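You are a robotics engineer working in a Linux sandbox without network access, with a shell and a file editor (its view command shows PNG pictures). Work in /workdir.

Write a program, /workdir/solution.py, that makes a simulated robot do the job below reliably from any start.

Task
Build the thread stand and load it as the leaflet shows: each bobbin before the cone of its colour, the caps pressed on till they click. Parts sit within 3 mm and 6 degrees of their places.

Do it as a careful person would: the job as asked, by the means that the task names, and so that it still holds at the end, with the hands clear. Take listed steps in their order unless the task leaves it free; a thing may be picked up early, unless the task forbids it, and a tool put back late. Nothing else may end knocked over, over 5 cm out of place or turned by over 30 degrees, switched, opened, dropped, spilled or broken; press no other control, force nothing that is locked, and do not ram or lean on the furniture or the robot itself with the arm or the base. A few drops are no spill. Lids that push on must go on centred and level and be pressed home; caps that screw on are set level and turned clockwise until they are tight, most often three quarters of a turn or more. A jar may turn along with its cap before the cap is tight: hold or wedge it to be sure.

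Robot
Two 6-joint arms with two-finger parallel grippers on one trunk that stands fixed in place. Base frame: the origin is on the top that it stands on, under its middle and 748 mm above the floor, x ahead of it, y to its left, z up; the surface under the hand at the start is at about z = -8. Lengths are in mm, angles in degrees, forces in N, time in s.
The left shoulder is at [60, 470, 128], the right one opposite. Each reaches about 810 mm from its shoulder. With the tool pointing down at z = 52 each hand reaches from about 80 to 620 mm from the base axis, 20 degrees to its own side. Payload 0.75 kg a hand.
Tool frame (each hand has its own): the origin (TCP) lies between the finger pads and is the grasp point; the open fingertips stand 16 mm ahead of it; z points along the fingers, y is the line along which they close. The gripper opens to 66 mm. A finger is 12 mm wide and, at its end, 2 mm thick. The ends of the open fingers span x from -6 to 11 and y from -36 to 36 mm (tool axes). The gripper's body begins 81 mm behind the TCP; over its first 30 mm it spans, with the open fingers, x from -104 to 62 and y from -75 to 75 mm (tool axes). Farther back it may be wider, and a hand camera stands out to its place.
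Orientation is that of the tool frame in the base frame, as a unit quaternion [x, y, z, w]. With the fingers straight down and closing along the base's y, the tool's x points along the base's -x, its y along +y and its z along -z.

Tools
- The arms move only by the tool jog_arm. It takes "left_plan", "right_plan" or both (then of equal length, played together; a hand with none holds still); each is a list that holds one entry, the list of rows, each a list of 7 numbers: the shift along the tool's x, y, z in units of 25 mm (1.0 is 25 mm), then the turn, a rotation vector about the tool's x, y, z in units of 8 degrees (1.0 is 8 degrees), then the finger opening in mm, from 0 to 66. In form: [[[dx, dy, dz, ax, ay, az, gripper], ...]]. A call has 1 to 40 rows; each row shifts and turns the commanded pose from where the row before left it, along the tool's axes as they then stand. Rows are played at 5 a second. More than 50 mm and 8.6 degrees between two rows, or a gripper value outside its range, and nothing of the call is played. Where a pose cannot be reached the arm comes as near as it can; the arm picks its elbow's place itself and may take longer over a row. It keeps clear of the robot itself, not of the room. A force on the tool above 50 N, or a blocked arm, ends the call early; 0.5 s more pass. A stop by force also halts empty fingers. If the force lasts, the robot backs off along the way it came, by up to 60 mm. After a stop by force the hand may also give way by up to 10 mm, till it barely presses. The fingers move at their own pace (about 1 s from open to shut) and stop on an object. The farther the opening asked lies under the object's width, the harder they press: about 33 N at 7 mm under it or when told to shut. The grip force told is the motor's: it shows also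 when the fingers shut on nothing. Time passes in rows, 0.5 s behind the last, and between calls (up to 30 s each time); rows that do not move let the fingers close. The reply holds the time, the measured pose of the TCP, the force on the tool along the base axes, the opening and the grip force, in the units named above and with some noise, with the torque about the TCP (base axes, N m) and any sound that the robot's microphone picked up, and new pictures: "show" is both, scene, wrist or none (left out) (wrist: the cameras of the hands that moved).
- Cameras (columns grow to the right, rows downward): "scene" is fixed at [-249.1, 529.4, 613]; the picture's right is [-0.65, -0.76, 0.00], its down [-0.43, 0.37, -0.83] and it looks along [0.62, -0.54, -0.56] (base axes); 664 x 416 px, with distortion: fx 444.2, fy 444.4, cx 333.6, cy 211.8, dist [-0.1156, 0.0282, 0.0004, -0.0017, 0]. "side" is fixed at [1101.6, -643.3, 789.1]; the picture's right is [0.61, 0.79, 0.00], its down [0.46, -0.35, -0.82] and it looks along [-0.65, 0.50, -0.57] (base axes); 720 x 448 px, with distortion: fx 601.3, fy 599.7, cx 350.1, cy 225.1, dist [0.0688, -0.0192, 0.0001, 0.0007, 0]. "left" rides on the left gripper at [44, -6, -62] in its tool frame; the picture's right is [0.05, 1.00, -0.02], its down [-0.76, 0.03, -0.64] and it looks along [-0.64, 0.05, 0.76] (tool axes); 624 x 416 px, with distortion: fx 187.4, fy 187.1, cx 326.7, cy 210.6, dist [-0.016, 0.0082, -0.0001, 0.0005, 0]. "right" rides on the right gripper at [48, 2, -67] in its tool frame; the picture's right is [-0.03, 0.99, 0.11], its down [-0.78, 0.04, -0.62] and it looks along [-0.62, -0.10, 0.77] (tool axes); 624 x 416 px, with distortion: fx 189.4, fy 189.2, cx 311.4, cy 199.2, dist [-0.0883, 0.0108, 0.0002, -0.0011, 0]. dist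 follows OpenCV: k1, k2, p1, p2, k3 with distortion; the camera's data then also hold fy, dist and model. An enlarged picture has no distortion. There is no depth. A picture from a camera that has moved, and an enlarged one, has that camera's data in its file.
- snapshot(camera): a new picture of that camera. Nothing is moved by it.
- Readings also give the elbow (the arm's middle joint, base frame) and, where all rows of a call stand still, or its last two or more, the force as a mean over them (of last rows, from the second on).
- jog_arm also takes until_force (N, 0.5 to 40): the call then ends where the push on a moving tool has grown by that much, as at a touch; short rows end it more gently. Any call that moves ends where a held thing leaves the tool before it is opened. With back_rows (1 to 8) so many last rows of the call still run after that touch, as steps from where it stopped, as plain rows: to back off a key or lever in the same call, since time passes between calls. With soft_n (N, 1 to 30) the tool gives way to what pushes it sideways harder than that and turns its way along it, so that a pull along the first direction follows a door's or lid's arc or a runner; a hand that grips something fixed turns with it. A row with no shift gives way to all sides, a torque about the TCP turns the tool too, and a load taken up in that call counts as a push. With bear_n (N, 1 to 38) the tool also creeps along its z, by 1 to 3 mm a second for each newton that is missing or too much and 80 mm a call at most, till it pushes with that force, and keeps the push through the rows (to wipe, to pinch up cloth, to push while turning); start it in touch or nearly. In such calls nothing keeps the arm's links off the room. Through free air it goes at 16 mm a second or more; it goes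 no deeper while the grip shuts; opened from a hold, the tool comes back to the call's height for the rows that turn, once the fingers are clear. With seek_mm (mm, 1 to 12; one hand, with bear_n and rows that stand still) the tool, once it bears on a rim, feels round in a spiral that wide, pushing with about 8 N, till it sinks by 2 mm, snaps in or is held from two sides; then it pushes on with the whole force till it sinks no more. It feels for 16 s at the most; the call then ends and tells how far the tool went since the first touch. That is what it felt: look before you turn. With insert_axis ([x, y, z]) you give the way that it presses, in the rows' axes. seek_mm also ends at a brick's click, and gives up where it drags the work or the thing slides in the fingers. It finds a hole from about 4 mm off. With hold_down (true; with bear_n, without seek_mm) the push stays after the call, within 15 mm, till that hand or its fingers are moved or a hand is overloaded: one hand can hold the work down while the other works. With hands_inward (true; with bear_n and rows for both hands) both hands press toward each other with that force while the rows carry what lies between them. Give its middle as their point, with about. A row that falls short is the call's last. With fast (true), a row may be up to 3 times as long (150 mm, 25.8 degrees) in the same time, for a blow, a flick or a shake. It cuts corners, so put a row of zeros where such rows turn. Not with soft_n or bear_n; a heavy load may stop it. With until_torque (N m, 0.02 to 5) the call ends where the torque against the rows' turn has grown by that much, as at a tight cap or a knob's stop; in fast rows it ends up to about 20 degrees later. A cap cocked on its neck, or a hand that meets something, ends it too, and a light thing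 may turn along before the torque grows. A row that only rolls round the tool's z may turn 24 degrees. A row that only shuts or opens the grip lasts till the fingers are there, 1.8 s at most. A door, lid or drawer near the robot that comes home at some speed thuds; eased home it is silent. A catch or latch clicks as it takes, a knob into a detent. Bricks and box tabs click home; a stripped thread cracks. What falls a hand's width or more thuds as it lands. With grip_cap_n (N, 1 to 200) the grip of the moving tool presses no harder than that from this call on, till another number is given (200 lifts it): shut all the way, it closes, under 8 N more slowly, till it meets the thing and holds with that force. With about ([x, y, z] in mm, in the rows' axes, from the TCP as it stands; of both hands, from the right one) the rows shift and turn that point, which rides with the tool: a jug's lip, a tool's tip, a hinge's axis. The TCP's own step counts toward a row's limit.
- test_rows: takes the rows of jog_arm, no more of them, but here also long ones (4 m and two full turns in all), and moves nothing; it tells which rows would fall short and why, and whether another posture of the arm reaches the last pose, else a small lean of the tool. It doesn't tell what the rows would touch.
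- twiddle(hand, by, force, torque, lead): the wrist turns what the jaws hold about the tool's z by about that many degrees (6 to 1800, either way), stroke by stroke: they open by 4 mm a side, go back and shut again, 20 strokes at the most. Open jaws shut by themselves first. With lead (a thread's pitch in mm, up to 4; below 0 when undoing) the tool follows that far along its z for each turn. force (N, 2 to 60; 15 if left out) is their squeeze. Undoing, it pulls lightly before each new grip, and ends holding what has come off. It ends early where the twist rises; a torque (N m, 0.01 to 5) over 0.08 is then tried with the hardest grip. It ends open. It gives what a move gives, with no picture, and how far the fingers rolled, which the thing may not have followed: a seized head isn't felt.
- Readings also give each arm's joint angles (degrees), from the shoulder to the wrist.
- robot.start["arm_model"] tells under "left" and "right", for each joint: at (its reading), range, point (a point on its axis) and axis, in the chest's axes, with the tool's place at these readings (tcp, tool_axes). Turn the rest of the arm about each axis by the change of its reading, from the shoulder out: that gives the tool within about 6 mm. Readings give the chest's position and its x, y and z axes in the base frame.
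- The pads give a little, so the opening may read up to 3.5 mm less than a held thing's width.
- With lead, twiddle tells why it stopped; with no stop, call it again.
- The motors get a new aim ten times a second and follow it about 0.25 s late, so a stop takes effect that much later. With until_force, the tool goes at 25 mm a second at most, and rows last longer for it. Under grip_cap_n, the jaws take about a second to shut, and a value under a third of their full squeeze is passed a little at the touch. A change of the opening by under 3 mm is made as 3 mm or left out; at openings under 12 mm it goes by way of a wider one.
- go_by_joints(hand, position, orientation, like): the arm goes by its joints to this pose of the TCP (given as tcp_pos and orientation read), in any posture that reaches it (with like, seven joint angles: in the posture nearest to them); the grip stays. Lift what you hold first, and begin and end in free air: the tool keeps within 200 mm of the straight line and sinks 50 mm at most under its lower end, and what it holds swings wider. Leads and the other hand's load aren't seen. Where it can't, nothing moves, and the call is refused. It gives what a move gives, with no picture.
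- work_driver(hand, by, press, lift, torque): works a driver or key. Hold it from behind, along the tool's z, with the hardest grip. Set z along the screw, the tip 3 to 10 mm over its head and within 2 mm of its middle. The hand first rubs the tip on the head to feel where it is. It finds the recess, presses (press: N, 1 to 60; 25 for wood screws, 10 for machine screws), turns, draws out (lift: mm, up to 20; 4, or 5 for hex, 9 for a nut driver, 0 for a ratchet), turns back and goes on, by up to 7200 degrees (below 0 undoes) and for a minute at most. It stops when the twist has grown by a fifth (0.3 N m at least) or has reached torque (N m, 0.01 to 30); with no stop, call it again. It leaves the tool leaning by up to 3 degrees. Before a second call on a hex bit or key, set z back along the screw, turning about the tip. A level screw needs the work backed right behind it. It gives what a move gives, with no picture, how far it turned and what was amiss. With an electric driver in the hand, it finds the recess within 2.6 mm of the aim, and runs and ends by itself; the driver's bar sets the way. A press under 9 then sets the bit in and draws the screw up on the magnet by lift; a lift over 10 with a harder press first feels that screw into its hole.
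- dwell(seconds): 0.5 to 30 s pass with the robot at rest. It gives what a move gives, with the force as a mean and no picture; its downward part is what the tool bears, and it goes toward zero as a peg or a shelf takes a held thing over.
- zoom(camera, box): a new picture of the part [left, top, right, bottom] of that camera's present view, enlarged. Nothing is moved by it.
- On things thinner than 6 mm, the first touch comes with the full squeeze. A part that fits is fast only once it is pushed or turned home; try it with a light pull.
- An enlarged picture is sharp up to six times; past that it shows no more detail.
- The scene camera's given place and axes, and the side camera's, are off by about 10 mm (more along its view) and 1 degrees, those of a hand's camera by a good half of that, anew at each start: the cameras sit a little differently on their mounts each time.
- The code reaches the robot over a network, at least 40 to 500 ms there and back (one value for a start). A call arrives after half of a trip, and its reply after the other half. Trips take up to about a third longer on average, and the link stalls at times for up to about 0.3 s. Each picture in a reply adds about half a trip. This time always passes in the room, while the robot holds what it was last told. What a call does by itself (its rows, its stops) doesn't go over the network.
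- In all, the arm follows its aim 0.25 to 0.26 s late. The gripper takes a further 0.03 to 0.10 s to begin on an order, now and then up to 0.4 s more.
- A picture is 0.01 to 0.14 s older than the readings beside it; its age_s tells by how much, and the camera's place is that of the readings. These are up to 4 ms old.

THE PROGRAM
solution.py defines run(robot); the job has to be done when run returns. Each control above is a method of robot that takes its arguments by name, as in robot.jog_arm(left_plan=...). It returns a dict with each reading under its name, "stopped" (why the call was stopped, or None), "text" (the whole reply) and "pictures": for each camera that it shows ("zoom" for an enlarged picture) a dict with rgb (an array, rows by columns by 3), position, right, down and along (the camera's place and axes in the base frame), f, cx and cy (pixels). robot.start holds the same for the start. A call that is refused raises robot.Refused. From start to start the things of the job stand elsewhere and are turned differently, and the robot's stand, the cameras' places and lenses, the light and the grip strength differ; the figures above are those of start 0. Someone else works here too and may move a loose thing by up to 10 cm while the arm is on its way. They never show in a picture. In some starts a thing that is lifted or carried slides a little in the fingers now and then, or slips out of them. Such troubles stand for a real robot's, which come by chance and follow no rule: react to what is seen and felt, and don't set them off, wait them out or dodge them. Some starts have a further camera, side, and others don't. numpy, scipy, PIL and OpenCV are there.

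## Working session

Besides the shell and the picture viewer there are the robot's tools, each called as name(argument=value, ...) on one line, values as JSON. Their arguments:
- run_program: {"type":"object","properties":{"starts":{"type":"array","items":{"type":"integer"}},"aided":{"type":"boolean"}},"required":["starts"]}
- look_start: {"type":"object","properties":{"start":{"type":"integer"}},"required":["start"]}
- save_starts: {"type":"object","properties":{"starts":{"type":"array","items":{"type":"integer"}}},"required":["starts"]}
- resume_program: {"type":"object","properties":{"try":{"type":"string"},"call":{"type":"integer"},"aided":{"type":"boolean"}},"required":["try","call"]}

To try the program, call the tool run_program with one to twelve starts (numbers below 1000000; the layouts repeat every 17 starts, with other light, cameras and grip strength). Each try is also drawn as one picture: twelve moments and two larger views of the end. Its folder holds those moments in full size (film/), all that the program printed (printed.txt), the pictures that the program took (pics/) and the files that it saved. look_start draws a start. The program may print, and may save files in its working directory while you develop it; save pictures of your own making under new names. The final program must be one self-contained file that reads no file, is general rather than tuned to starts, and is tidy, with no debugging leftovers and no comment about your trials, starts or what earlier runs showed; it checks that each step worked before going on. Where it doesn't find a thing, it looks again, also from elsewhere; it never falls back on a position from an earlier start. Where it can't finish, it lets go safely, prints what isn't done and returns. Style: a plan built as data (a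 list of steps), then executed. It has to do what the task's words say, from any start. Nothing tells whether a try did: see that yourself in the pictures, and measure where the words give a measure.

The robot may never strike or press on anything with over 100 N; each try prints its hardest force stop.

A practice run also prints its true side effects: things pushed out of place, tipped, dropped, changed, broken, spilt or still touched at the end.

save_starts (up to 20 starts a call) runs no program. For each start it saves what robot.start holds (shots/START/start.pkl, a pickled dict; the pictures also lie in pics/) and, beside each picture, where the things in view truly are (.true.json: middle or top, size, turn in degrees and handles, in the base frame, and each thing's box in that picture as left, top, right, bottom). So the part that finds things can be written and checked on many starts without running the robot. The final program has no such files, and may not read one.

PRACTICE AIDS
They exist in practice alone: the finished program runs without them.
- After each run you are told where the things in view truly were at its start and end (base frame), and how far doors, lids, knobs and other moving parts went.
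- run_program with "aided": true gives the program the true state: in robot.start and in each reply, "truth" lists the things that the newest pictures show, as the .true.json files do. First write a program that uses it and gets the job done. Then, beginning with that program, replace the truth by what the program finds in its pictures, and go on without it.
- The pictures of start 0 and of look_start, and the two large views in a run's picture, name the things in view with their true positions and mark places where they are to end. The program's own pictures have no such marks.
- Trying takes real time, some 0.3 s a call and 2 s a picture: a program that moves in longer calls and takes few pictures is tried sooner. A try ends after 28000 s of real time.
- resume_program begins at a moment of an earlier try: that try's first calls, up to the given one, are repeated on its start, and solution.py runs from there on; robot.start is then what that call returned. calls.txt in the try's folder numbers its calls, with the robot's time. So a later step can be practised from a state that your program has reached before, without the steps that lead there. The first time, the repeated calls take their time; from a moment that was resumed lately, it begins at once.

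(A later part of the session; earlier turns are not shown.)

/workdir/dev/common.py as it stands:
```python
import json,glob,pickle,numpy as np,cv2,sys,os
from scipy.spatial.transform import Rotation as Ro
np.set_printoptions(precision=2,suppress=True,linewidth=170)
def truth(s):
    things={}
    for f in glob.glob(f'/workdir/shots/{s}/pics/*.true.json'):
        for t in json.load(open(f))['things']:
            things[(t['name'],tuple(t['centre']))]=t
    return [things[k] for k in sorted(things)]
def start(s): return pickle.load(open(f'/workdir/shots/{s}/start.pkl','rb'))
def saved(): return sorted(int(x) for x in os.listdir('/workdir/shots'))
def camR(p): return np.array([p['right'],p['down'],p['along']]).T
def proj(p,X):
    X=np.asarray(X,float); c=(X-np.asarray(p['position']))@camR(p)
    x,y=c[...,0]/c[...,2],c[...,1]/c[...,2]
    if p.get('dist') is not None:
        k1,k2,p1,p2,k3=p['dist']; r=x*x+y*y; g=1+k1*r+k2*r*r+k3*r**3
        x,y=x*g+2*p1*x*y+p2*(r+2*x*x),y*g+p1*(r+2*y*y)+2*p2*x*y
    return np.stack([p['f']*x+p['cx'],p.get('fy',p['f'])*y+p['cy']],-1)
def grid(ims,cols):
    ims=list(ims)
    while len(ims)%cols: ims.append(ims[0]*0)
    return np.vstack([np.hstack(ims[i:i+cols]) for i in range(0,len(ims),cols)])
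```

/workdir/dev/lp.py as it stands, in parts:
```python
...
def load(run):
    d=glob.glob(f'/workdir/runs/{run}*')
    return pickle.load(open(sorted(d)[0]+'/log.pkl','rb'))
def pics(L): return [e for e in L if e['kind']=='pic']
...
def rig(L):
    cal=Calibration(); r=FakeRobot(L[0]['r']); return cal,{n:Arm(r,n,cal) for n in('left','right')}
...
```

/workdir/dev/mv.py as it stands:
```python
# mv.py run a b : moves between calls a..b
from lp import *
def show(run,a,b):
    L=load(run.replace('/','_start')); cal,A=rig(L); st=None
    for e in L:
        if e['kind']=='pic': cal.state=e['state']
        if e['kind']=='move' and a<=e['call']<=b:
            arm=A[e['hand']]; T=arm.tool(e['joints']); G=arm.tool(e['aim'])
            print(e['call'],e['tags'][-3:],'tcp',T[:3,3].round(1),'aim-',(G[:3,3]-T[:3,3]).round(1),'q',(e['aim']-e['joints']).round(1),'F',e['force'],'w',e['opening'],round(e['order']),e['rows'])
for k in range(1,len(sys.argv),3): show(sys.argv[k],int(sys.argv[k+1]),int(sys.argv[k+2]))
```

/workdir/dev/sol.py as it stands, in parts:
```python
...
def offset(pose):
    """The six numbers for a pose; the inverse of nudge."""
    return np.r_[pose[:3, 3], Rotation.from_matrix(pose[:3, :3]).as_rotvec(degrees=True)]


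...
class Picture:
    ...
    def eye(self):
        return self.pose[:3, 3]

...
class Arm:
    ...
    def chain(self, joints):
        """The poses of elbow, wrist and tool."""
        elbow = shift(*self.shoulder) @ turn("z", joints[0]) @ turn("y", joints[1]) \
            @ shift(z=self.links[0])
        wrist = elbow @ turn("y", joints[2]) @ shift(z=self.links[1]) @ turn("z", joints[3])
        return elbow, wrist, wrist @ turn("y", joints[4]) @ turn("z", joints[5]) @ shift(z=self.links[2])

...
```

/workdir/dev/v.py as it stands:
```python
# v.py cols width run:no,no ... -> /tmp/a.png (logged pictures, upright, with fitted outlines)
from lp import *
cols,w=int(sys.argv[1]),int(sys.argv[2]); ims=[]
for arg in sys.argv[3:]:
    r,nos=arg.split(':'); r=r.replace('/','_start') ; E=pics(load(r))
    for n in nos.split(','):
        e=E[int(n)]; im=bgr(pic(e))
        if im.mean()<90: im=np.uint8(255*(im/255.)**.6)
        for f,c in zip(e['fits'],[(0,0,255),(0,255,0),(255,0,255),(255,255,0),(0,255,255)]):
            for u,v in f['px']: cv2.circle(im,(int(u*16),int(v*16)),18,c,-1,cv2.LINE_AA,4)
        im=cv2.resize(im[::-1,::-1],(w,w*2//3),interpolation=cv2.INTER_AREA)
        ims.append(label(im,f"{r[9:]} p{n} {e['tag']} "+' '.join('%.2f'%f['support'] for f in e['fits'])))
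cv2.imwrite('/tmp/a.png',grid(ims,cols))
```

View /tmp/a.png

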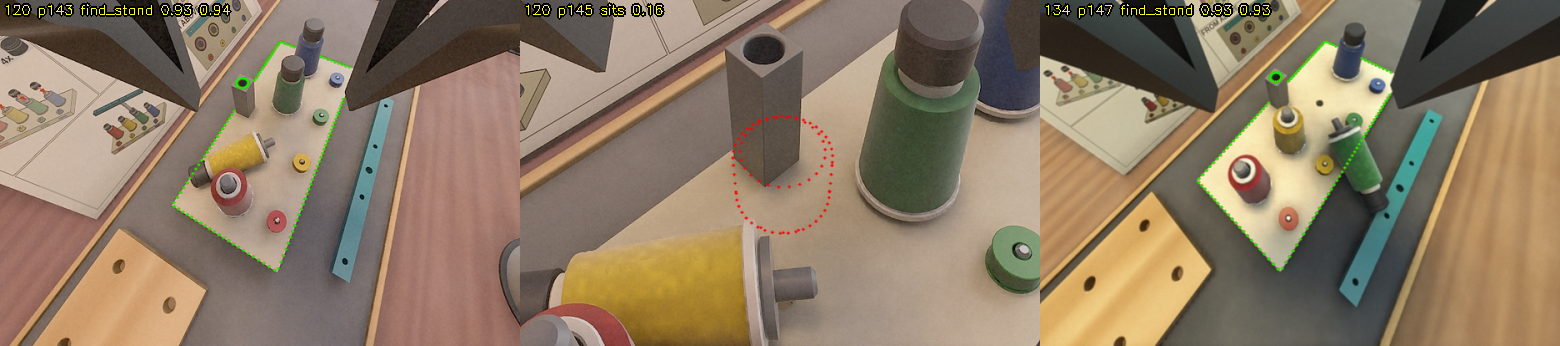

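```bash
cd /workdir && cat > solution.py <<'E'
import numpy as np, cv2
def run(robot):
    ims=[]
    def snap(r,t):
        T=[(x['name'][-4:],x['centre'],x.get('tilt')) for x in r.get('truth',[]) if abs(x['centre'][0]-370)<80 and abs(x['centre'][1]-70)<45 and 'bobbin' not in x['name'] and 'base' not in x['name']]
        print(t,r['left_tcp_pos'],r['left_contact_force'],r['left_width'],T)
        ims.append(r['pictures']['left']['rgb'][::-1,::-1,::-1])
    def jog(rows,t): snap(robot.jog_arm(left_plan=[rows],show='both'),t)
    jog([[0,0,0,0,0,0,0]],'held')
    jog([[0,0,0,0,0,0,36]]*3,'open')
    for k in range(4): jog([[0,0,-0.1,0,0,0,36]]*4,'up')
    cv2.imwrite('m.png',np.vstack([np.hstack(ims[:3]),np.hstack(ims[3:])]))
E
```

```text
(no output)
```

resume_program(try="015_start134", call=587, aided=true)

```text
start 134: the program ran to its end; ended at 1485 s after 6 calls; force stops 0; side effects: none; picture: runs/016_start134/film.png
truly, at the start (base frame, mm): thread stand base middle [373.0, 96.0, 47.0], turned -87.0 degrees; spool pin middle [208.0, 416.0, 52.0], turned -82.0 degrees; red thread cone middle [460.0, -106.0, 37.0], turned -87.0 degrees; red bobbin middle [465.0, -165.0, 11.0], turned 26.0 degrees; spool pin middle [466.0, 485.0, 46.0], turned -92.0 degrees; yellow thread cone middle [383.0, -111.0, 37.0], turned -87.0 degrees; yellow bobbin middle [293.0, -99.0, 11.0], turned -37.0 degrees; spool pin middle [375.0, 304.0, 54.0], turned 6.0 degrees; green thread cone middle [382.0, -179.0, 37.0], turned 61.0 degrees; green bobbin middle [368.0, -244.0, 11.0], turned 42.0 degrees; spool pin middle [437.0, 307.0, 54.0], turned -136.0 degrees; blue thread cone middle [294.0, -242.0, 37.0], turned 141.0 degrees; blue bobbin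 middle [405.0, -289.0, 5.0], turned 100.0 degrees; mast rod middle [400.0, 427.0, 55.0], turned 90.0 degrees; thread guide bar middle [252.0, 89.0, 12.0], turned -87.0 degrees; spool cap middle [322.0, 484.0, 8.0], turned 33.0 degrees
truly, at the end (base frame, mm): thread stand base middle [373.0, 96.0, 47.0], turned -87.0 degrees; spool pin middle [373.0, 197.0, 60.0], turned -103.0 degrees; red thread cone middle [373.0, 196.0, 62.0], turned -144.0 degrees; red bobbin middle [323.0, 195.0, 32.0], turned -22.0 degrees; yellow thread cone middle [377.0, 131.0, 62.0], turned -37.0 degrees; yellow bobbin middle [326.0, 128.0, 32.0], turned -44.0 degrees; spool pin middle [377.0, 131.0, 60.0], turned -1.0 degrees; green thread cone middle [327.0, 92.0, 44.0], turned 64.0 degrees; green bobbin middle [330.0, 60.0, 32.0], turned 83.0 degrees; spool pin middle [330.0, 90.0, 43.0], turned -106.0 degrees; blue thread cone middle [383.0, -4.0, 62.0], turned 154.0 degrees; blue bobbin middle [334.0, -6.0, 32.0], turned 89.0 degrees; mast rod middle [400.0, 427.0, 55.0], turned 90.0 degrees; thread guide bar middle [252.0, 90.0, 12.0], turned -87.0 degrees; spool cap middle [322.0, 484.0, 8.0], turned 33.0 degrees; spool cap middle [321.0, 397.0, 14.0], turned -51.0 degrees
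held [381.4, 61.7, 112.6] [-0.6, 1.6, -0.1] 23.1 [('cone', [381.0, 64.0, 63.0], 2), (' pin', [380.0, 64.0, 61.0], 2)]
open [381.4, 61.7, 112.6] [-2.0, 2.5, -1.6] 36.0 [('cone', [384.0, 66.0, 63.0], 5), (' pin', [383.0, 66.0, 61.0], 5)]
up [381.0, 62.0, 118.8] [-1.2, 1.9, -1.9] 36.0 [('cone', [384.0, 66.0, 69.0], 4), (' pin', [383.0, 66.0, 67.0], 4)]
up [380.3, 63.3, 123.1] [-0.8, 0.6, -2.2] 36.0 [('cone', [383.0, 67.0, 73.0], 5), (' pin', [382.0, 67.0, 71.0], 5)]
up [380.1, 63.4, 131.0] [0.6, 0.5, -2.1] 36.0 [('cone', [344.0, 107.0, 52.0], 82), (' pin', [346.0, 106.0, 50.0], 82)]
up [379.0, 64.7, 140.4] [0.1, -0.8, -2.6] 36.0 [('cone', [327.0, 92.0, 44.0], 94), (' pin', [330.0, 90.0, 43.0], 94)]
```

View /workdir/runs/016_start134/m.png

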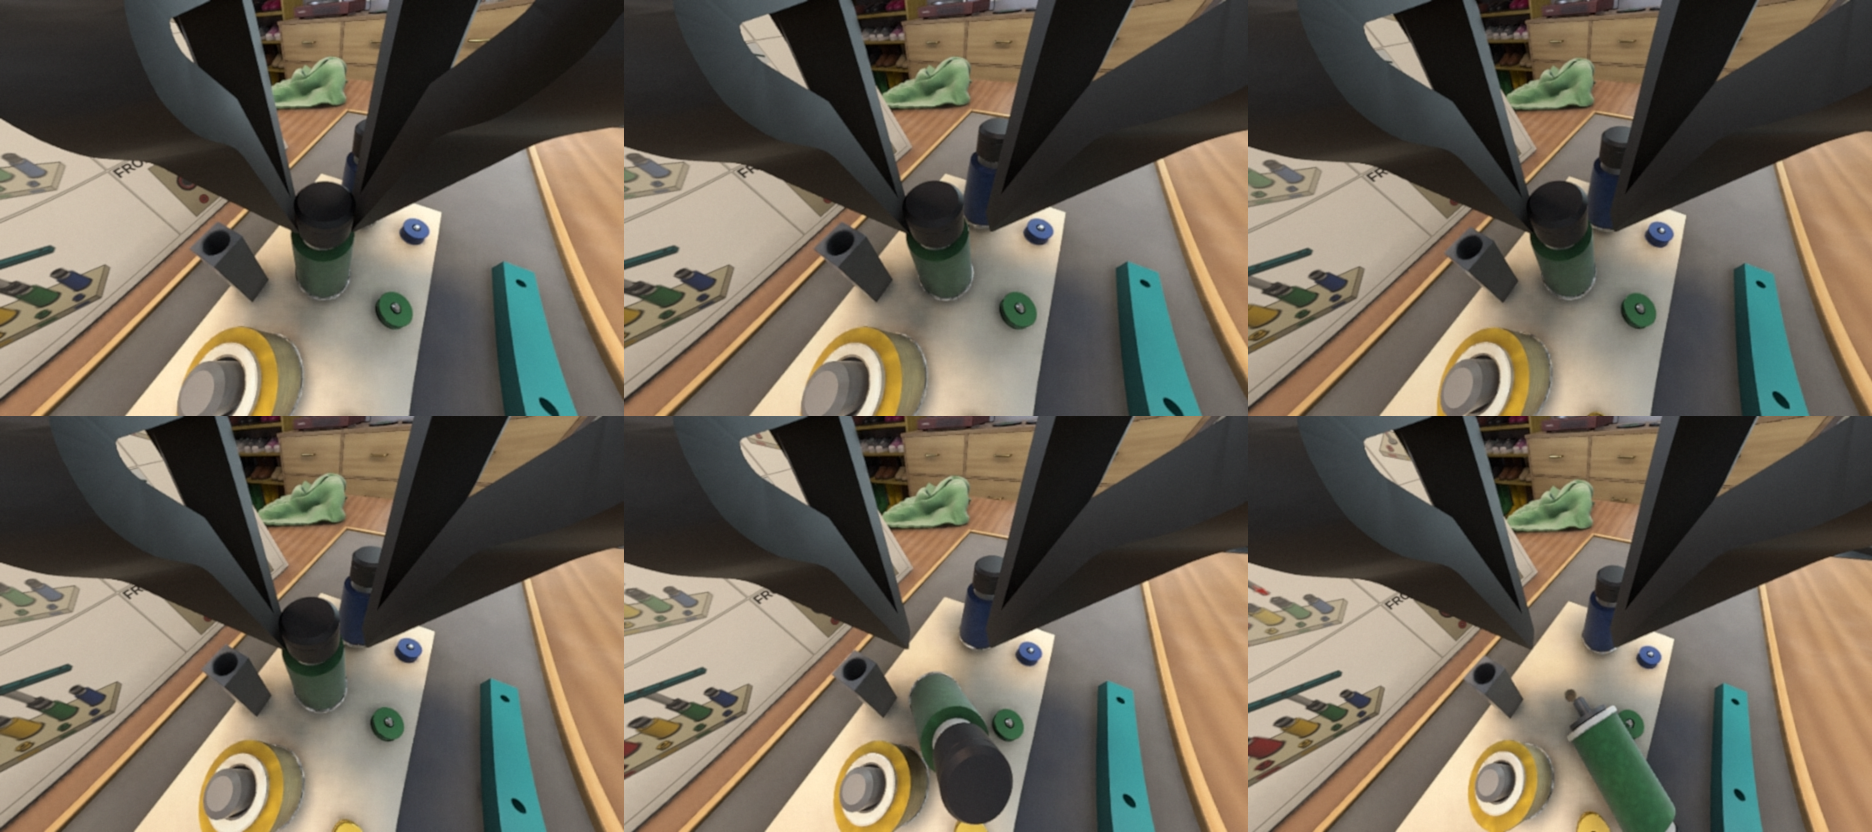

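```bash
cd /workdir && python3 - <<'E'
t=open('solution.py').read()
i=t.index("    jog([[0,0,0,0,0,0,0]],'held')"); j=t.index("    cv2.imwrite")
t=t[:i]+"""    for w in (36,42,48,56): jog([[0,0,0,0,0,0,w]]*3,'open')
    for k in range(2): jog([[0,0,-0.1,0,0,0,56]]*4,'up')
"""+t[j:]
open('solution.py','w').write(t)
E
```

```text
(no output)
```

resume_program(try="015_start134", call=587, aided=true)

```text
start 134: the program ran to its end; ended at 1485 s after 6 calls; force stops 0; side effects: none; picture: runs/017_start134/film.png
truly, at the start (base frame, mm): thread stand base middle [373.0, 96.0, 47.0], turned -87.0 degrees; spool pin middle [208.0, 416.0, 52.0], turned -82.0 degrees; red thread cone middle [460.0, -106.0, 37.0], turned -87.0 degrees; red bobbin middle [465.0, -165.0, 11.0], turned 26.0 degrees; spool pin middle [466.0, 485.0, 46.0], turned -92.0 degrees; yellow thread cone middle [383.0, -111.0, 37.0], turned -87.0 degrees; yellow bobbin middle [293.0, -99.0, 11.0], turned -37.0 degrees; spool pin middle [375.0, 304.0, 54.0], turned 6.0 degrees; green thread cone middle [382.0, -179.0, 37.0], turned 61.0 degrees; green bobbin middle [368.0, -244.0, 11.0], turned 42.0 degrees; spool pin middle [437.0, 307.0, 54.0], turned -136.0 degrees; blue thread cone middle [294.0, -242.0, 37.0], turned 141.0 degrees; blue bobbin middle [405.0, -289.0, 5.0], turned 100.0 degrees; mast rod middle [400.0, 427.0, 55.0], turned 90.0 degrees; thread guide bar middle [252.0, 89.0, 12.0], turned -87.0 degrees; spool cap middle [322.0, 484.0, 8.0], turned 33.0 degrees
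truly, at the end (base frame, mm): thread stand base middle [373.0, 96.0, 47.0], turned -87.0 degrees; spool pin middle [373.0, 197.0, 60.0], turned -103.0 degrees; red thread cone middle [373.0, 196.0, 62.0], turned -144.0 degrees; red bobbin middle [323.0, 195.0, 32.0], turned -22.0 degrees; yellow thread cone middle [377.0, 131.0, 62.0], turned -37.0 degrees; yellow bobbin middle [327.0, 127.0, 32.0], turned -44.0 degrees; spool pin middle [377.0, 131.0, 60.0], turned -1.0 degrees; green thread cone middle [386.0, 68.0, 65.0], turned 65.0 degrees; green bobbin middle [331.0, 61.0, 32.0], turned 85.0 degrees; blue thread cone middle [383.0, -4.0, 62.0], turned 154.0 degrees; blue bobbin middle [334.0, -6.0, 32.0], turned 89.0 degrees; mast rod middle [400.0, 427.0, 55.0], turned 90.0 degrees; thread guide bar middle [252.0, 90.0, 12.0], turned -87.0 degrees; spool cap middle [322.0, 484.0, 8.0], turned 33.0 degrees; spool cap middle [321.0, 397.0, 14.0], turned -51.0 degrees; spool cap middle [389.0, 73.0, 106.0], turned 122.0 degrees
open [381.4, 61.7, 112.6] [-1.8, 3.2, -1.3] 36.0 [('cone', [384.0, 66.0, 63.0], 5), (' cap', [385.0, 69.0, 105.0], 5)]
open [381.4, 61.7, 112.6] [-2.1, 2.5, -1.6] 42.2 [('cone', [385.0, 67.0, 64.0], 7), (' cap', [387.0, 70.0, 105.0], 7)]
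open [381.4, 61.7, 112.6] [-3.0, 3.0, -1.0] 47.9 [('cone', [386.0, 67.0, 64.0], 9), (' cap', [390.0, 72.0, 106.0], 9)]
open [380.4, 60.5, 112.7] [-2.1, 3.4, -1.6] 56.1 [('cone', [387.0, 68.0, 65.0], 10), (' cap', [392.0, 73.0, 106.0], 10)]
up [379.9, 61.5, 117.0] [-1.3, 2.7, -1.6] 56.1 [('cone', [386.0, 68.0, 65.0], 9), (' cap', [389.0, 73.0, 106.0], 9)]
up [379.0, 62.5, 122.3] [-0.6, -0.1, -2.8] 56.1 [('cone', [386.0, 68.0, 65.0], 9), (' cap', [389.0, 73.0, 106.0], 9)]
```

```bash
cd /workdir && cat > solution.py <<'E'
import numpy as np, cv2
def run(robot):
    def tilt(r):
        T=[x for x in r.get('truth',[]) if 'green thread' in x['name']]
        return T[0]['tilt'] if T else -1
    def jog(rows,show=False,**k):
        r=robot.jog_arm(left_plan=[rows],**(dict(show='scene') if show else {}),**k); return r
    def w(x,show=False,**k): return jog([[0,0,0,0,0,0,x]]*2,show,**k)
    def free():
        w(28); jog([[0,0,.1,0,0,0,28]]*8); r=w(34,True); jog([[0,0,-.1,0,0,0,34]]*8); return '(free %d z%.0f)'%(tilt(r),r['left_tcp_pos'][2])
    o=str(tilt(w(34,True)))
    w(28); jog([[0,0,0,0,0,1,28]]*3+[[0,0,0,0,0,-1,28]]*6+[[0,0,0,0,0,1,28]]*3,about=[3.5,0,9]); t=tilt(w(34,True)); o+=' roll %d '%t
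    if t>2: o+=free()
    print(o)
    for cap,sign in((200,1),(10,-1)):
        o='cap %d: '%cap
        for k in range(40):
            r=jog([[0,0,0,0,0,sign*.15,34]]+[[0,0,0,0,0,0,0]]*8,about=[3.5,0,9],grip_cap_n=cap); t=tilt(w(34,True))
            o+=' %.1f/%d'%(r['left_width'],t)
            if t>20: break
            if t>3: o+=free()
        print(o,r['left_grasp_force'])
E
```

```text
(no output)
```

resume_program(try="015_start134", call=587, aided=true)

```text
start 134: the program ran to its end; ended at 1831 s after 164 calls; force stops 0; side effects: none; picture: runs/018_start134/film.png
truly, at the start (base frame, mm): thread stand base middle [373.0, 96.0, 47.0], turned -87.0 degrees; spool pin middle [208.0, 416.0, 52.0], turned -82.0 degrees; red thread cone middle [460.0, -106.0, 37.0], turned -87.0 degrees; red bobbin middle [465.0, -165.0, 11.0], turned 26.0 degrees; spool pin middle [466.0, 485.0, 46.0], turned -92.0 degrees; yellow thread cone middle [383.0, -111.0, 37.0], turned -87.0 degrees; yellow bobbin middle [293.0, -99.0, 11.0], turned -37.0 degrees; spool pin middle [375.0, 304.0, 54.0], turned 6.0 degrees; green thread cone middle [382.0, -179.0, 37.0], turned 61.0 degrees; green bobbin middle [368.0, -244.0, 11.0], turned 42.0 degrees; spool pin middle [437.0, 307.0, 54.0], turned -136.0 degrees; blue thread cone middle [294.0, -242.0, 37.0], turned 141.0 degrees; blue bobbin middle [405.0, -289.0, 5.0], turned 100.0 degrees; mast rod middle [400.0, 427.0, 55.0], turned 90.0 degrees; thread guide bar middle [252.0, 89.0, 12.0], turned -87.0 degrees; spool cap middle [322.0, 484.0, 8.0], turned 33.0 degrees
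truly, at the end (base frame, mm): thread stand base middle [373.0, 96.0, 47.0], turned -87.0 degrees; spool pin middle [373.0, 197.0, 60.0], turned -103.0 degrees; red thread cone middle [373.0, 196.0, 62.0], turned -144.0 degrees; red bobbin middle [323.0, 195.0, 32.0], turned -22.0 degrees; yellow thread cone middle [377.0, 131.0, 62.0], turned -37.0 degrees; yellow bobbin middle [327.0, 127.0, 32.0], turned -44.0 degrees; spool pin middle [377.0, 131.0, 60.0], turned -1.0 degrees; green thread cone middle [381.0, 63.0, 62.0], turned 88.0 degrees; green bobbin middle [331.0, 61.0, 32.0], turned 85.0 degrees; blue thread cone middle [384.0, -4.0, 62.0], turned 154.0 degrees; blue bobbin middle [335.0, -6.0, 32.0], turned 89.0 degrees; mast rod middle [400.0, 427.0, 55.0], turned 90.0 degrees; thread guide bar middle [252.0, 89.0, 12.0], turned -87.0 degrees; spool cap middle [322.0, 484.0, 8.0], turned 33.0 degrees; spool cap middle [321.0, 397.0, 14.0], turned -51.0 degrees; spool cap middle [381.0, 63.0, 104.0], turned 144.0 degrees
4 roll 0 
cap 200:  24.1/0 24.1/0 24.1/0 24.1/0 24.1/0 24.1/0 24.1/0 24.1/0 24.1/0 24.1/0 24.1/0 24.1/0 24.1/0 24.1/0 24.1/0 24.1/0 24.1/0 24.1/0 24.1/0 24.1/0 24.1/0 24.1/0 24.1/0 24.1/0 23.8/0 23.8/0 23.8/0 23.8/0 23.8/0 23.8/0 23.8/0 23.8/0 23.8/0 23.8/0 24.1/0 23.8/0 24.1/0 23.8/0 24.1/0 24.1/0 22.1
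cap 10:  24.1/0 24.5/0 24.5/0 24.1/0 24.1/0 24.1/0 24.1/0 24.1/0 24.1/0 24.1/0 24.1/0 24.1/0 24.1/0 24.1/2 24.1/2 24.1/2 23.8/2 23.8/0 23.8/2 23.8/0 23.8/2 23.8/0 23.8/2 23.8/2 23.8/0 23.8/0 23.8/0 23.8/2 23.8/0 24.1/2 24.1/2 24.1/0 24.1/0 24.5/0 24.5/0 24.5/0 24.5/0 24.5/0 24.5/0 24.5/0 8.1
```

```bash
cd /workdir/dev; python3 - <<'E'
from lp import *
L=load('015_start123'); M=[e for e in L if e['kind']=='move' and e['hand']=='left']
J=np.array([e['joints'] for e in M]); A=np.array([e['aim'] for e in M]); d=np.diff(J,axis=0)
for j in range(6):
    best=max(((abs(np.exp(2j*np.pi*J[:,j]/q).mean()),q) for q in np.arange(.03,.2,.00001)))
    print(j,np.round(best,4), np.sort(abs(d[:,j]))[20:140:6].round(3))
E
```

```text
0 [0.22 0.15] [0.01 0.01 0.01 0.01 0.02 0.02 0.02 0.02 0.03 0.03 0.03 0.03 0.03 0.04 0.04 0.04 0.06 0.06 0.07 0.09]
1 [0.18 0.18] [0.03 0.03 0.04 0.05 0.06 0.07 0.08 0.09 0.1  0.11 0.12 0.15 0.16 0.18 0.21 0.24 0.27 0.33 0.38 0.43]
2 [0.19 0.07] [0.04 0.05 0.06 0.07 0.08 0.1  0.15 0.2  0.25 0.28 0.33 0.34 0.41 0.46 0.54 0.59 0.7  0.79 0.96 1.06]
3 [0.18 0.09] [0.01 0.01 0.02 0.03 0.04 0.05 0.06 0.07 0.08 0.08 0.1  0.11 0.12 0.13 0.16 0.16 0.18 0.2  0.23 0.25]
4 [0.2  0.03] [0.07 0.1  0.13 0.18 0.2  0.26 0.33 0.36 0.43 0.46 0.52 0.58 0.66 0.77 0.81 0.92 1.08 1.25 1.43 1.65]
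5 [0.18 0.03] [0.02 0.02 0.03 0.03 0.04 0.04 0.05 0.06 0.07 0.07 0.08 0.09 0.1  0.12 0.14 0.15 0.16 0.18 0.24 0.3 ]
```

```bash
cd /workdir/dev && python3 - <<'E'
from lp import *
for r in('013_start102','013_start107','013_start110','015_start120','015_start123','015_start134'):
    L=load(r); sc=pics(L)[-1]['scale']; o=f'{r[-3:]} {sc:.3f}'; last=None
    for e in L:
        if e['kind']!='move' or e['call']>730: continue
        if e['order']==0 and e['opening']>3:
            w=round(e['opening']/sc,1)
            if last is None: o+=f' {w}'
            elif w!=last: o+=f'>{w}'
            last=w
        else: last=None
    print(o)
E
```

```text
102 0.965 19.5 18.9>18.8 19.3 19.5 10.8 10.7 10.8 10.8 36.6>36.4 36.6>36.4 37.2 35.0 25.0>25.2 25.0 25.0>25.2 24.8>24.7>24.0 12.6>12.7
107 0.947 19.4>19.2>18.3 18.3 18.9>18.3 18.3 10.7 10.5>10.7>10.8>11.6>10.8>10.7 10.7>10.8 10.5>10.7 35.3 36.1>36.0>35.3 35.7>35.5>35.3 35.2 25.0>24.8>24.0 24.7>24.0 24.8>24.7>24.2>24.0 24.0 12.5>12.7
110 0.928 19.5 18.7>18.5 18.2 19.2 10.7 10.7>10.9>10.6>12.1>11.7>10.7 10.4 10.7 36.5>32.3>31.6>31.3 34.8 35.4>35.1 36.8 24.5 25.0 25.0>24.9>24.8 24.5 12.7
120 0.976 18.2 19.5 18.9>18.3 18.3 10.9 10.5>10.9 10.7 10.9 34.9>34.7 36.4 36.3>36.1 35.5>35.2 25.1>24.9 24.8>24.9>24.0 24.1 24.9>24.8
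123 0.982 18.1 19.3 18.7>18.5>18.4 19.2 10.8 10.4 10.4 10.4 35.5>35.3 35.8>36.0>35.8 36.1 35.3 24.6>24.7>24.6 24.7>24.6 24.7 24.9 12.4>12.7 17.4
134 0.962 19.4>19.1>18.7 19.1 19.4>19.1>18.7>18.4 18.7>18.4 10.6 10.6 10.9 10.9 36.1 35.7 35.0 36.8 25.1>24.4>24.0 24.4>24.0 24.0
```

```bash
cd /workdir/dev && python3 - <<'E'
from lp import *
for r in('013_start102','013_start107','013_start110','015_start120','015_start123','015_start134'):
    L=load(r); cal,A=rig(L)
    for h in('left','right'):
        a=A[h]; T=[];D=[]
        for e in L:
            if e['kind']=='move' and e['hand']==h and e['call']<800 and e.get('torque') is not None:
                j=e['joints']; t0=a.chain(j)[2]; J=np.transpose([np.r_[(a.chain(j+d)[2][:3,3]-t0[:3,3])/1000,np.radians(offset(a.chain(j+d)[2]@inv(t0))[3:])]/np.radians(.01) for d in .01*np.eye(6)])
                T.append(np.r_[-J.T@np.r_[e['force'],e['torque']],np.sin(np.radians(np.cumsum(j[[1,2,4]])))]); D.append(np.radians(e['aim']-j)); lead=e['lead']
        if not T: continue
        T=np.array(T);D=np.array(D);k=[];res=[];g=[]
        for i in range(6):
            X=np.c_[T[:,i],T[:,6:],np.ones(len(T))]; c=np.linalg.lstsq(X,D[:,i],rcond=None)[0]; k.append(1/c[0]); res.append(np.degrees((X@c-D[:,i]).std())); g.append(np.degrees(c[1:]))
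        print(r[-3:],h[0],np.round(k),np.round(res,2),'g',g[1].round(1),g[2].round(1),'lead',lead[0].round(1),lead[1].round(1))
E
```

```text
102 l [-5976.   259.   274.   228.   552.   152.] [0.21 0.7  0.37 0.35 0.41 0.35] g [-0.4 -1.5 -0.4  1.5] [ 0.2 -0.6 -0.3  0.5] lead [ 0.2 -1.4 -0.6 -0.4 -0.  -0.4] [ 0.5  0.1  0.1 -0.2  0.4  0.2]
102 r [ 337.  242.  290.   49. 1753.   79.] [0.21 0.62 0.38 0.41 0.37 0.33] g [-0.8  0.1 -0.1 -0. ] [ 0.8 -1.3  0.1  0.9] lead [-0.7 -0.8 -0.8  0.2 -0.  -0.3] [0.1 2.4 1.6 1.2 0.8 0.2]
107 l [ 218.  242.  262.  127. 2543.   31.] [0.23 0.69 0.45 0.32 0.42 0.3 ] g [-0.7 -2.5 -0.6  2.6] [ 0.6 -0.1 -0.1  0.1] lead [-0.3 -1.9  0.6 -0.2 -1.1 -0.3] [-0.1  0.1  1.4  0.5 -0.9  0. ]
107 r [ 140.  218.  310.   61. 1029.   40.] [0.2  0.58 0.37 0.34 0.28 0.29] g [-0.5 -1.5 -0.1  1.5] [ 0.3  0.7 -0.5 -0.7] lead [-1.5 -0.6 -0.8 -0.1 -0.6 -0.1] [0.1 2.9 0.7 0.9 0.3 0.6]
110 l [ 96. 240. 240.  68. 707.  15.] [0.26 0.63 0.46 0.48 0.51 0.46] g [-0.8  1.6 -0.2 -1.4] [ 0.6 -0.4  0.2 -0. ] lead [-0.  -1.  -1.1 -0.4  1.   0.1] [ 0.4  0.5 -0.6 -0.2  1.2  0.3]
110 r [503. 296. 238.  88. 349.  15.] [0.5  0.65 0.85 0.45 0.89 0.66] g [-0.4 -1.8 -0.6  1.7] [ 0.5 -1.   0.3  0.7] lead [-0.9 -0.  -1.   0.5 -1.1 -0.8] [-0.2  2.5  1.3  1.7  0.9  0.8]
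120 l [ 830.  263.  257.  307. 7162.  -98.] [0.19 0.6  0.38 0.21 0.29 0.29] g [-0.8 -2.5  0.3  1.8] [ 0.3  0.1 -0.6 -0.2] lead [-0.3 -1.1 -0.3 -0.5 -0.3 -0.7] [ 0.2 -0.3  0.1 -0.2 -0.2 -0.1]
120 r [-4011.   275.   179.   313.  -332.   129.] [0.19 0.71 0.5  0.22 0.34 0.34] g [-0.6 -1.5 -1.2  1.3] [ 0.2 -2.5 -0.3  1.3] lead [-0.6 -0.6 -2.2 -0.2  0.2 -0.5] [-0.2  0.3 -0.9  0.2  0.8 -0.4]
123 l [1887.  243.  280.  125.  435.   40.] [0.13 0.61 0.32 0.25 0.36 0.32] g [-0.3 -1.6 -0.1  1. ] [-0.5 -0.7 -0.1  0.4] lead [ 0.1 -1.4 -0.8  0.3 -0.2 -1.1] [ 0.2 -0.  -0.3  0.6  0.1 -0.4]
123 r [-6584.   214.   243.   214. -2292.    69.] [0.16 0.49 0.27 0.22 0.29 0.28] g [-0.5 -2.8  0.1  2.1] [-0.4 -0.6 -0.7  0.4] lead [-0.3 -1.5 -1.  -0.1 -0.6  0. ] [-0.1 -0.1  0.2  0.2  0.   0.4]
134 l [  939.   285.   246. -3251.  2036.   503.] [0.29 0.59 0.41 0.28 0.42 0.37] g [-0.9 -4.4 -0.3  3.6] [ 0.2  1.5 -0.2 -1.2] lead [ 0.7 -1.1 -0.3 -0.6 -0.8  0.4] [ 0.8 -0.5  0.6 -0.1 -0.6  0.4]
134 r [1024.  184.  197.  521. -356.  -68.] [0.21 0.77 0.42 0.28 0.37 0.42] g [-1.  -3.6 -0.7  3.5] [ 0.1 -0.6  0.4 -0.2] lead [-0.8  0.1 -1.5  0.1 -0.2 -1.1] [-0.6  0.3 -0.5  0.4 -0.1 -0.9]
```

```bash
cd /workdir/dev && grep -E "p(80|81|83|84)\]" ../runs/015_start120/o.txt | grep -v "  off" | cut -c1-110; python3 mv.py 015/120 349 353 | sed 's/  */ /g'; python3 v.py 3 520 015/120:80,81,96
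```

```text
[314 p80]   load 0.84 167 [1.5 0.4 1.4 0.2 -0.2 -0.0]
[314 p80]   target 0.94 57 [-0.2 0.6 0.0] stand True [0.5 -0.8 -0.1]
[319 p80]   peck [-0.0 -0.3 3.2] [-0.6 1.3 -8.6] [4.2 8.7 1.3]
[323 p81]   load 0.86 166 [-0.2 -0.1 -0.1 0.1 0.5 -0.0]
[323 p81]   miss [0.8 1.5 14.0] 0.92
[327 p83]   load 0.84 167 [0.4 -0.2 0.1 -0.0 -0.3 -0.0]
[327 p83]   target 0.93 65 [0.7 1.0 0.1] stand True [0.2 0.1 -0.0]
[332 p83]   peck [0.0 0.2 2.3] [-0.4 -0.4 -11.7] [4.8 9.0 0.7]
[336 p84]   load 0.86 166 [-0.4 0.4 -0.1 0.2 0.6 0.0]
[336 p84]   miss [0.3 0.8 13.3] 0.84
350 ['glide', 'follow', 'drive'] tcp [346.6 39.3 180.4] aim- [ 1.4 0.8 10.7] q [-0.1 -0.6 -0.6 0.1 -0.1 0. ] F [-4.1 -6.5 -3.7] w 35.5 0 18
351 ['travel', 'follow', 'drive'] tcp [314.2 51.2 171. ] aim- [ 0.3 -2. 24.5] q [-0.1 -2.6 0.4 -0.1 -0.6 -0.1] F [3.8 8.7 1. ] w 35.5 0 10
```

View /tmp/a.png

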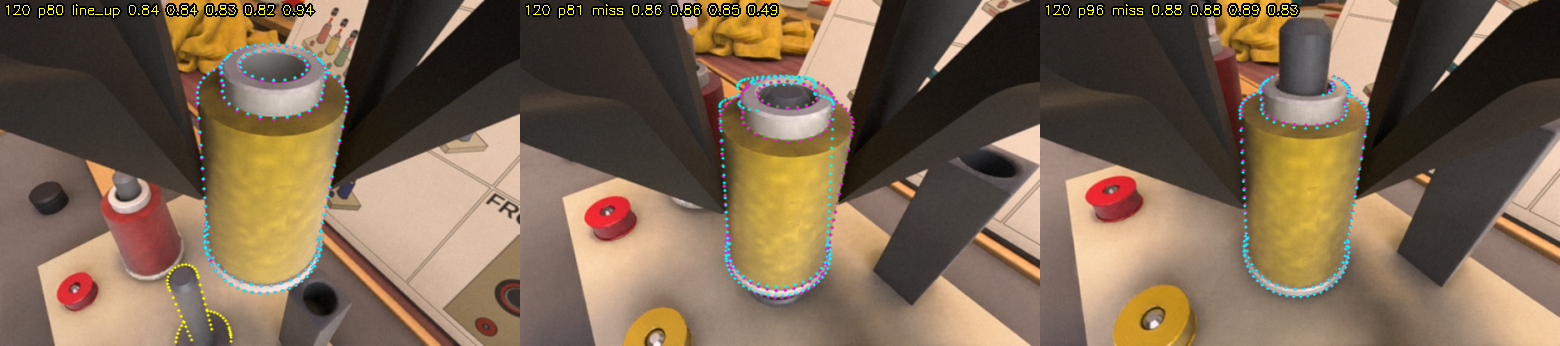

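```bash
cd /workdir/dev && python3 mv.py 015/120 319 322 015/120 333 335 015/120 385 388| sed 's/  */ /g' | cut -d' ' -f1,5-
```

```text
319 tcp [344. 39. 144.2] aim- [ 0.5 0.8 21.4] q [-0.1 -1.9 -0.2 0.3 -0.3 -0.2] F [4.2 8.7 1.3] w 35.5 0 11
320 tcp [343.2 38. 120.5] aim- [ 2.1 1.8 21.1] q [-0.1 -1.5 -1. 0. 0.2 -0. ] F [3.8 6.8 0.7] w 35.5 0 9
321 tcp [344.8 38.8 106.4] aim- [ 1.8 1.5 12. ] q [-0.1 -0.9 -0.4 0.1 -0.1 -0.2] F [1.9 3.3 1.1] w 35.5 0 9
322 tcp [344.7 38.6 88.9] aim- [1.9 1.4 4.4] q [-0.1 -0.1 -0.5 0.1 -0. -0.2] F [0.3 1.6 1.7] w 35.5 0 10
333 tcp [345.4 38.6 125. ] aim- [ 2.9 0.2 18.9] q [-0.2 -1.6 -0.4 -0.2 -0.1 -0.2] F [2.7 6.7 1.1] w 35.5 0 9
334 tcp [344.6 37.7 102.8] aim- [ 3.8 1.4 16. ] q [-0.2 -0.9 -1.3 -0.1 0.6 -0.4] F [2.3 3.3 0.6] w 35.5 0 10
335 tcp [345.3 38.2 88.2] aim- [3.5 1.6 5.6] q [-0.2 -0.1 -0.7 -0.2 -0. -0.3] F [-0.1 0.1 1.9] w 35.5 0 10
385 tcp [344.9 36.7 122.3] aim- [4.1 0.2 5.8] q [-0.3 -0.3 -0.4 -0.1 -0.2 -0.4] F [0.1 0.3 1.1] w 35.5 0 9
386 tcp [345. 36.5 97.3] aim- [4. 0.8 6.3] q [-0.3 -0.3 -0.4 0. -0.2 -0.6] F [0.4 0.4 1.8] w 35.5 0 9
387 tcp [345. 36.6 75.1] aim- [4. 1.3 5.6] q [-0.3 -0.2 -0.5 0.2 -0.2 -0.6] F [0.4 1.6 1.7] w 35.5 0 9
```

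```bash
cd /workdir/dev; grep -E "p(2[5-9]|3[0-7]|5[3-9])\]" ../runs/015_start134/o.txt | grep -E "load|target" | cut -c1-70 | sed 's/  */ /g' | paste - -; python3 v.py 3 520 015/134:29,31,55
```

```text
[65 p25] load 0.90 88 [-0.4 0.8 -2.1 0.2 0.5 0.1]	[65 p25] target 0.88 49 [-0.1 0.1 -0.3] stand True [-1.1 -0.7 -0.2]
[74 p27] load 0.87 86 [0.4 -0.6 2.1 -0.2 0.5 -0.1]	[74 p27] target 0.88 47 [-0.3 0.1 -0.5] stand True [0.6 0.1 0.2]
[83 p29] load 0.64 83 [1.1 -0.4 0.1 -1.1 4.3 0.0]	[83 p29] target 0.92 49 [-0.0 0.2 -0.2] stand True [-0.8 0.0 -0.2]
[86 p31] load 0.63 89 [-2.8 0.1 0.6 -0.6 16.6 0.1]	[86 p31] target 0.93 49 [-0.4 -0.0 -0.3] stand True [0.7 0.3 0.2]
[89 p33] load 0.65 83 [1.5 -0.4 -0.2 -1.0 5.4 0.0]	[89 p33] target 0.87 49 [-0.1 0.1 -0.5] stand True [-0.7 -0.3 -0.2]
[92 p35] load 0.64 90 [-4.1 -0.2 0.8 -0.4 17.3 0.0]	[92 p35] target 0.89 48 [-0.2 0.1 -0.6] stand True [0.8 0.0 0.2]
[95 p37] load 0.68 83 [1.1 -0.3 -0.4 -0.9 5.8 0.0]	[95 p37] target 0.91 49 [-0.1 0.3 -0.6] stand True [-0.9 -0.0 -0.2]
[162 p53] load 0.97 102 [-0.9 -0.2 -0.4 -0.2 0.4 -0.0]	[162 p53] target 0.90 41 [-0.0 0.4 -0.0] stand True [-0.2 -0.1 0.0]
[171 p55] load 0.96 105 [-1.6 0.4 0.6 -0.2 8.4 0.1]	[171 p55] target 0.97 43 [-0.0 0.2 -0.2] stand True [0.1 -0.1 -0.1]
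[174 p57] load 0.95 105 [0.2 -0.1 -0.1 0.0 -1.6 -0.0]	[174 p57] target 0.80 43 [-0.0 0.1 -0.0] stand True [-0.4 0.1 0.0]
[183 p59] load 0.90 87 [-3.1 0.0 1.2 -0.1 22.1 0.2]	[183 p59] target 0.90 43 [-0.0 0.3 -0.4] stand True [0.3 -0.2 -0.0]
```

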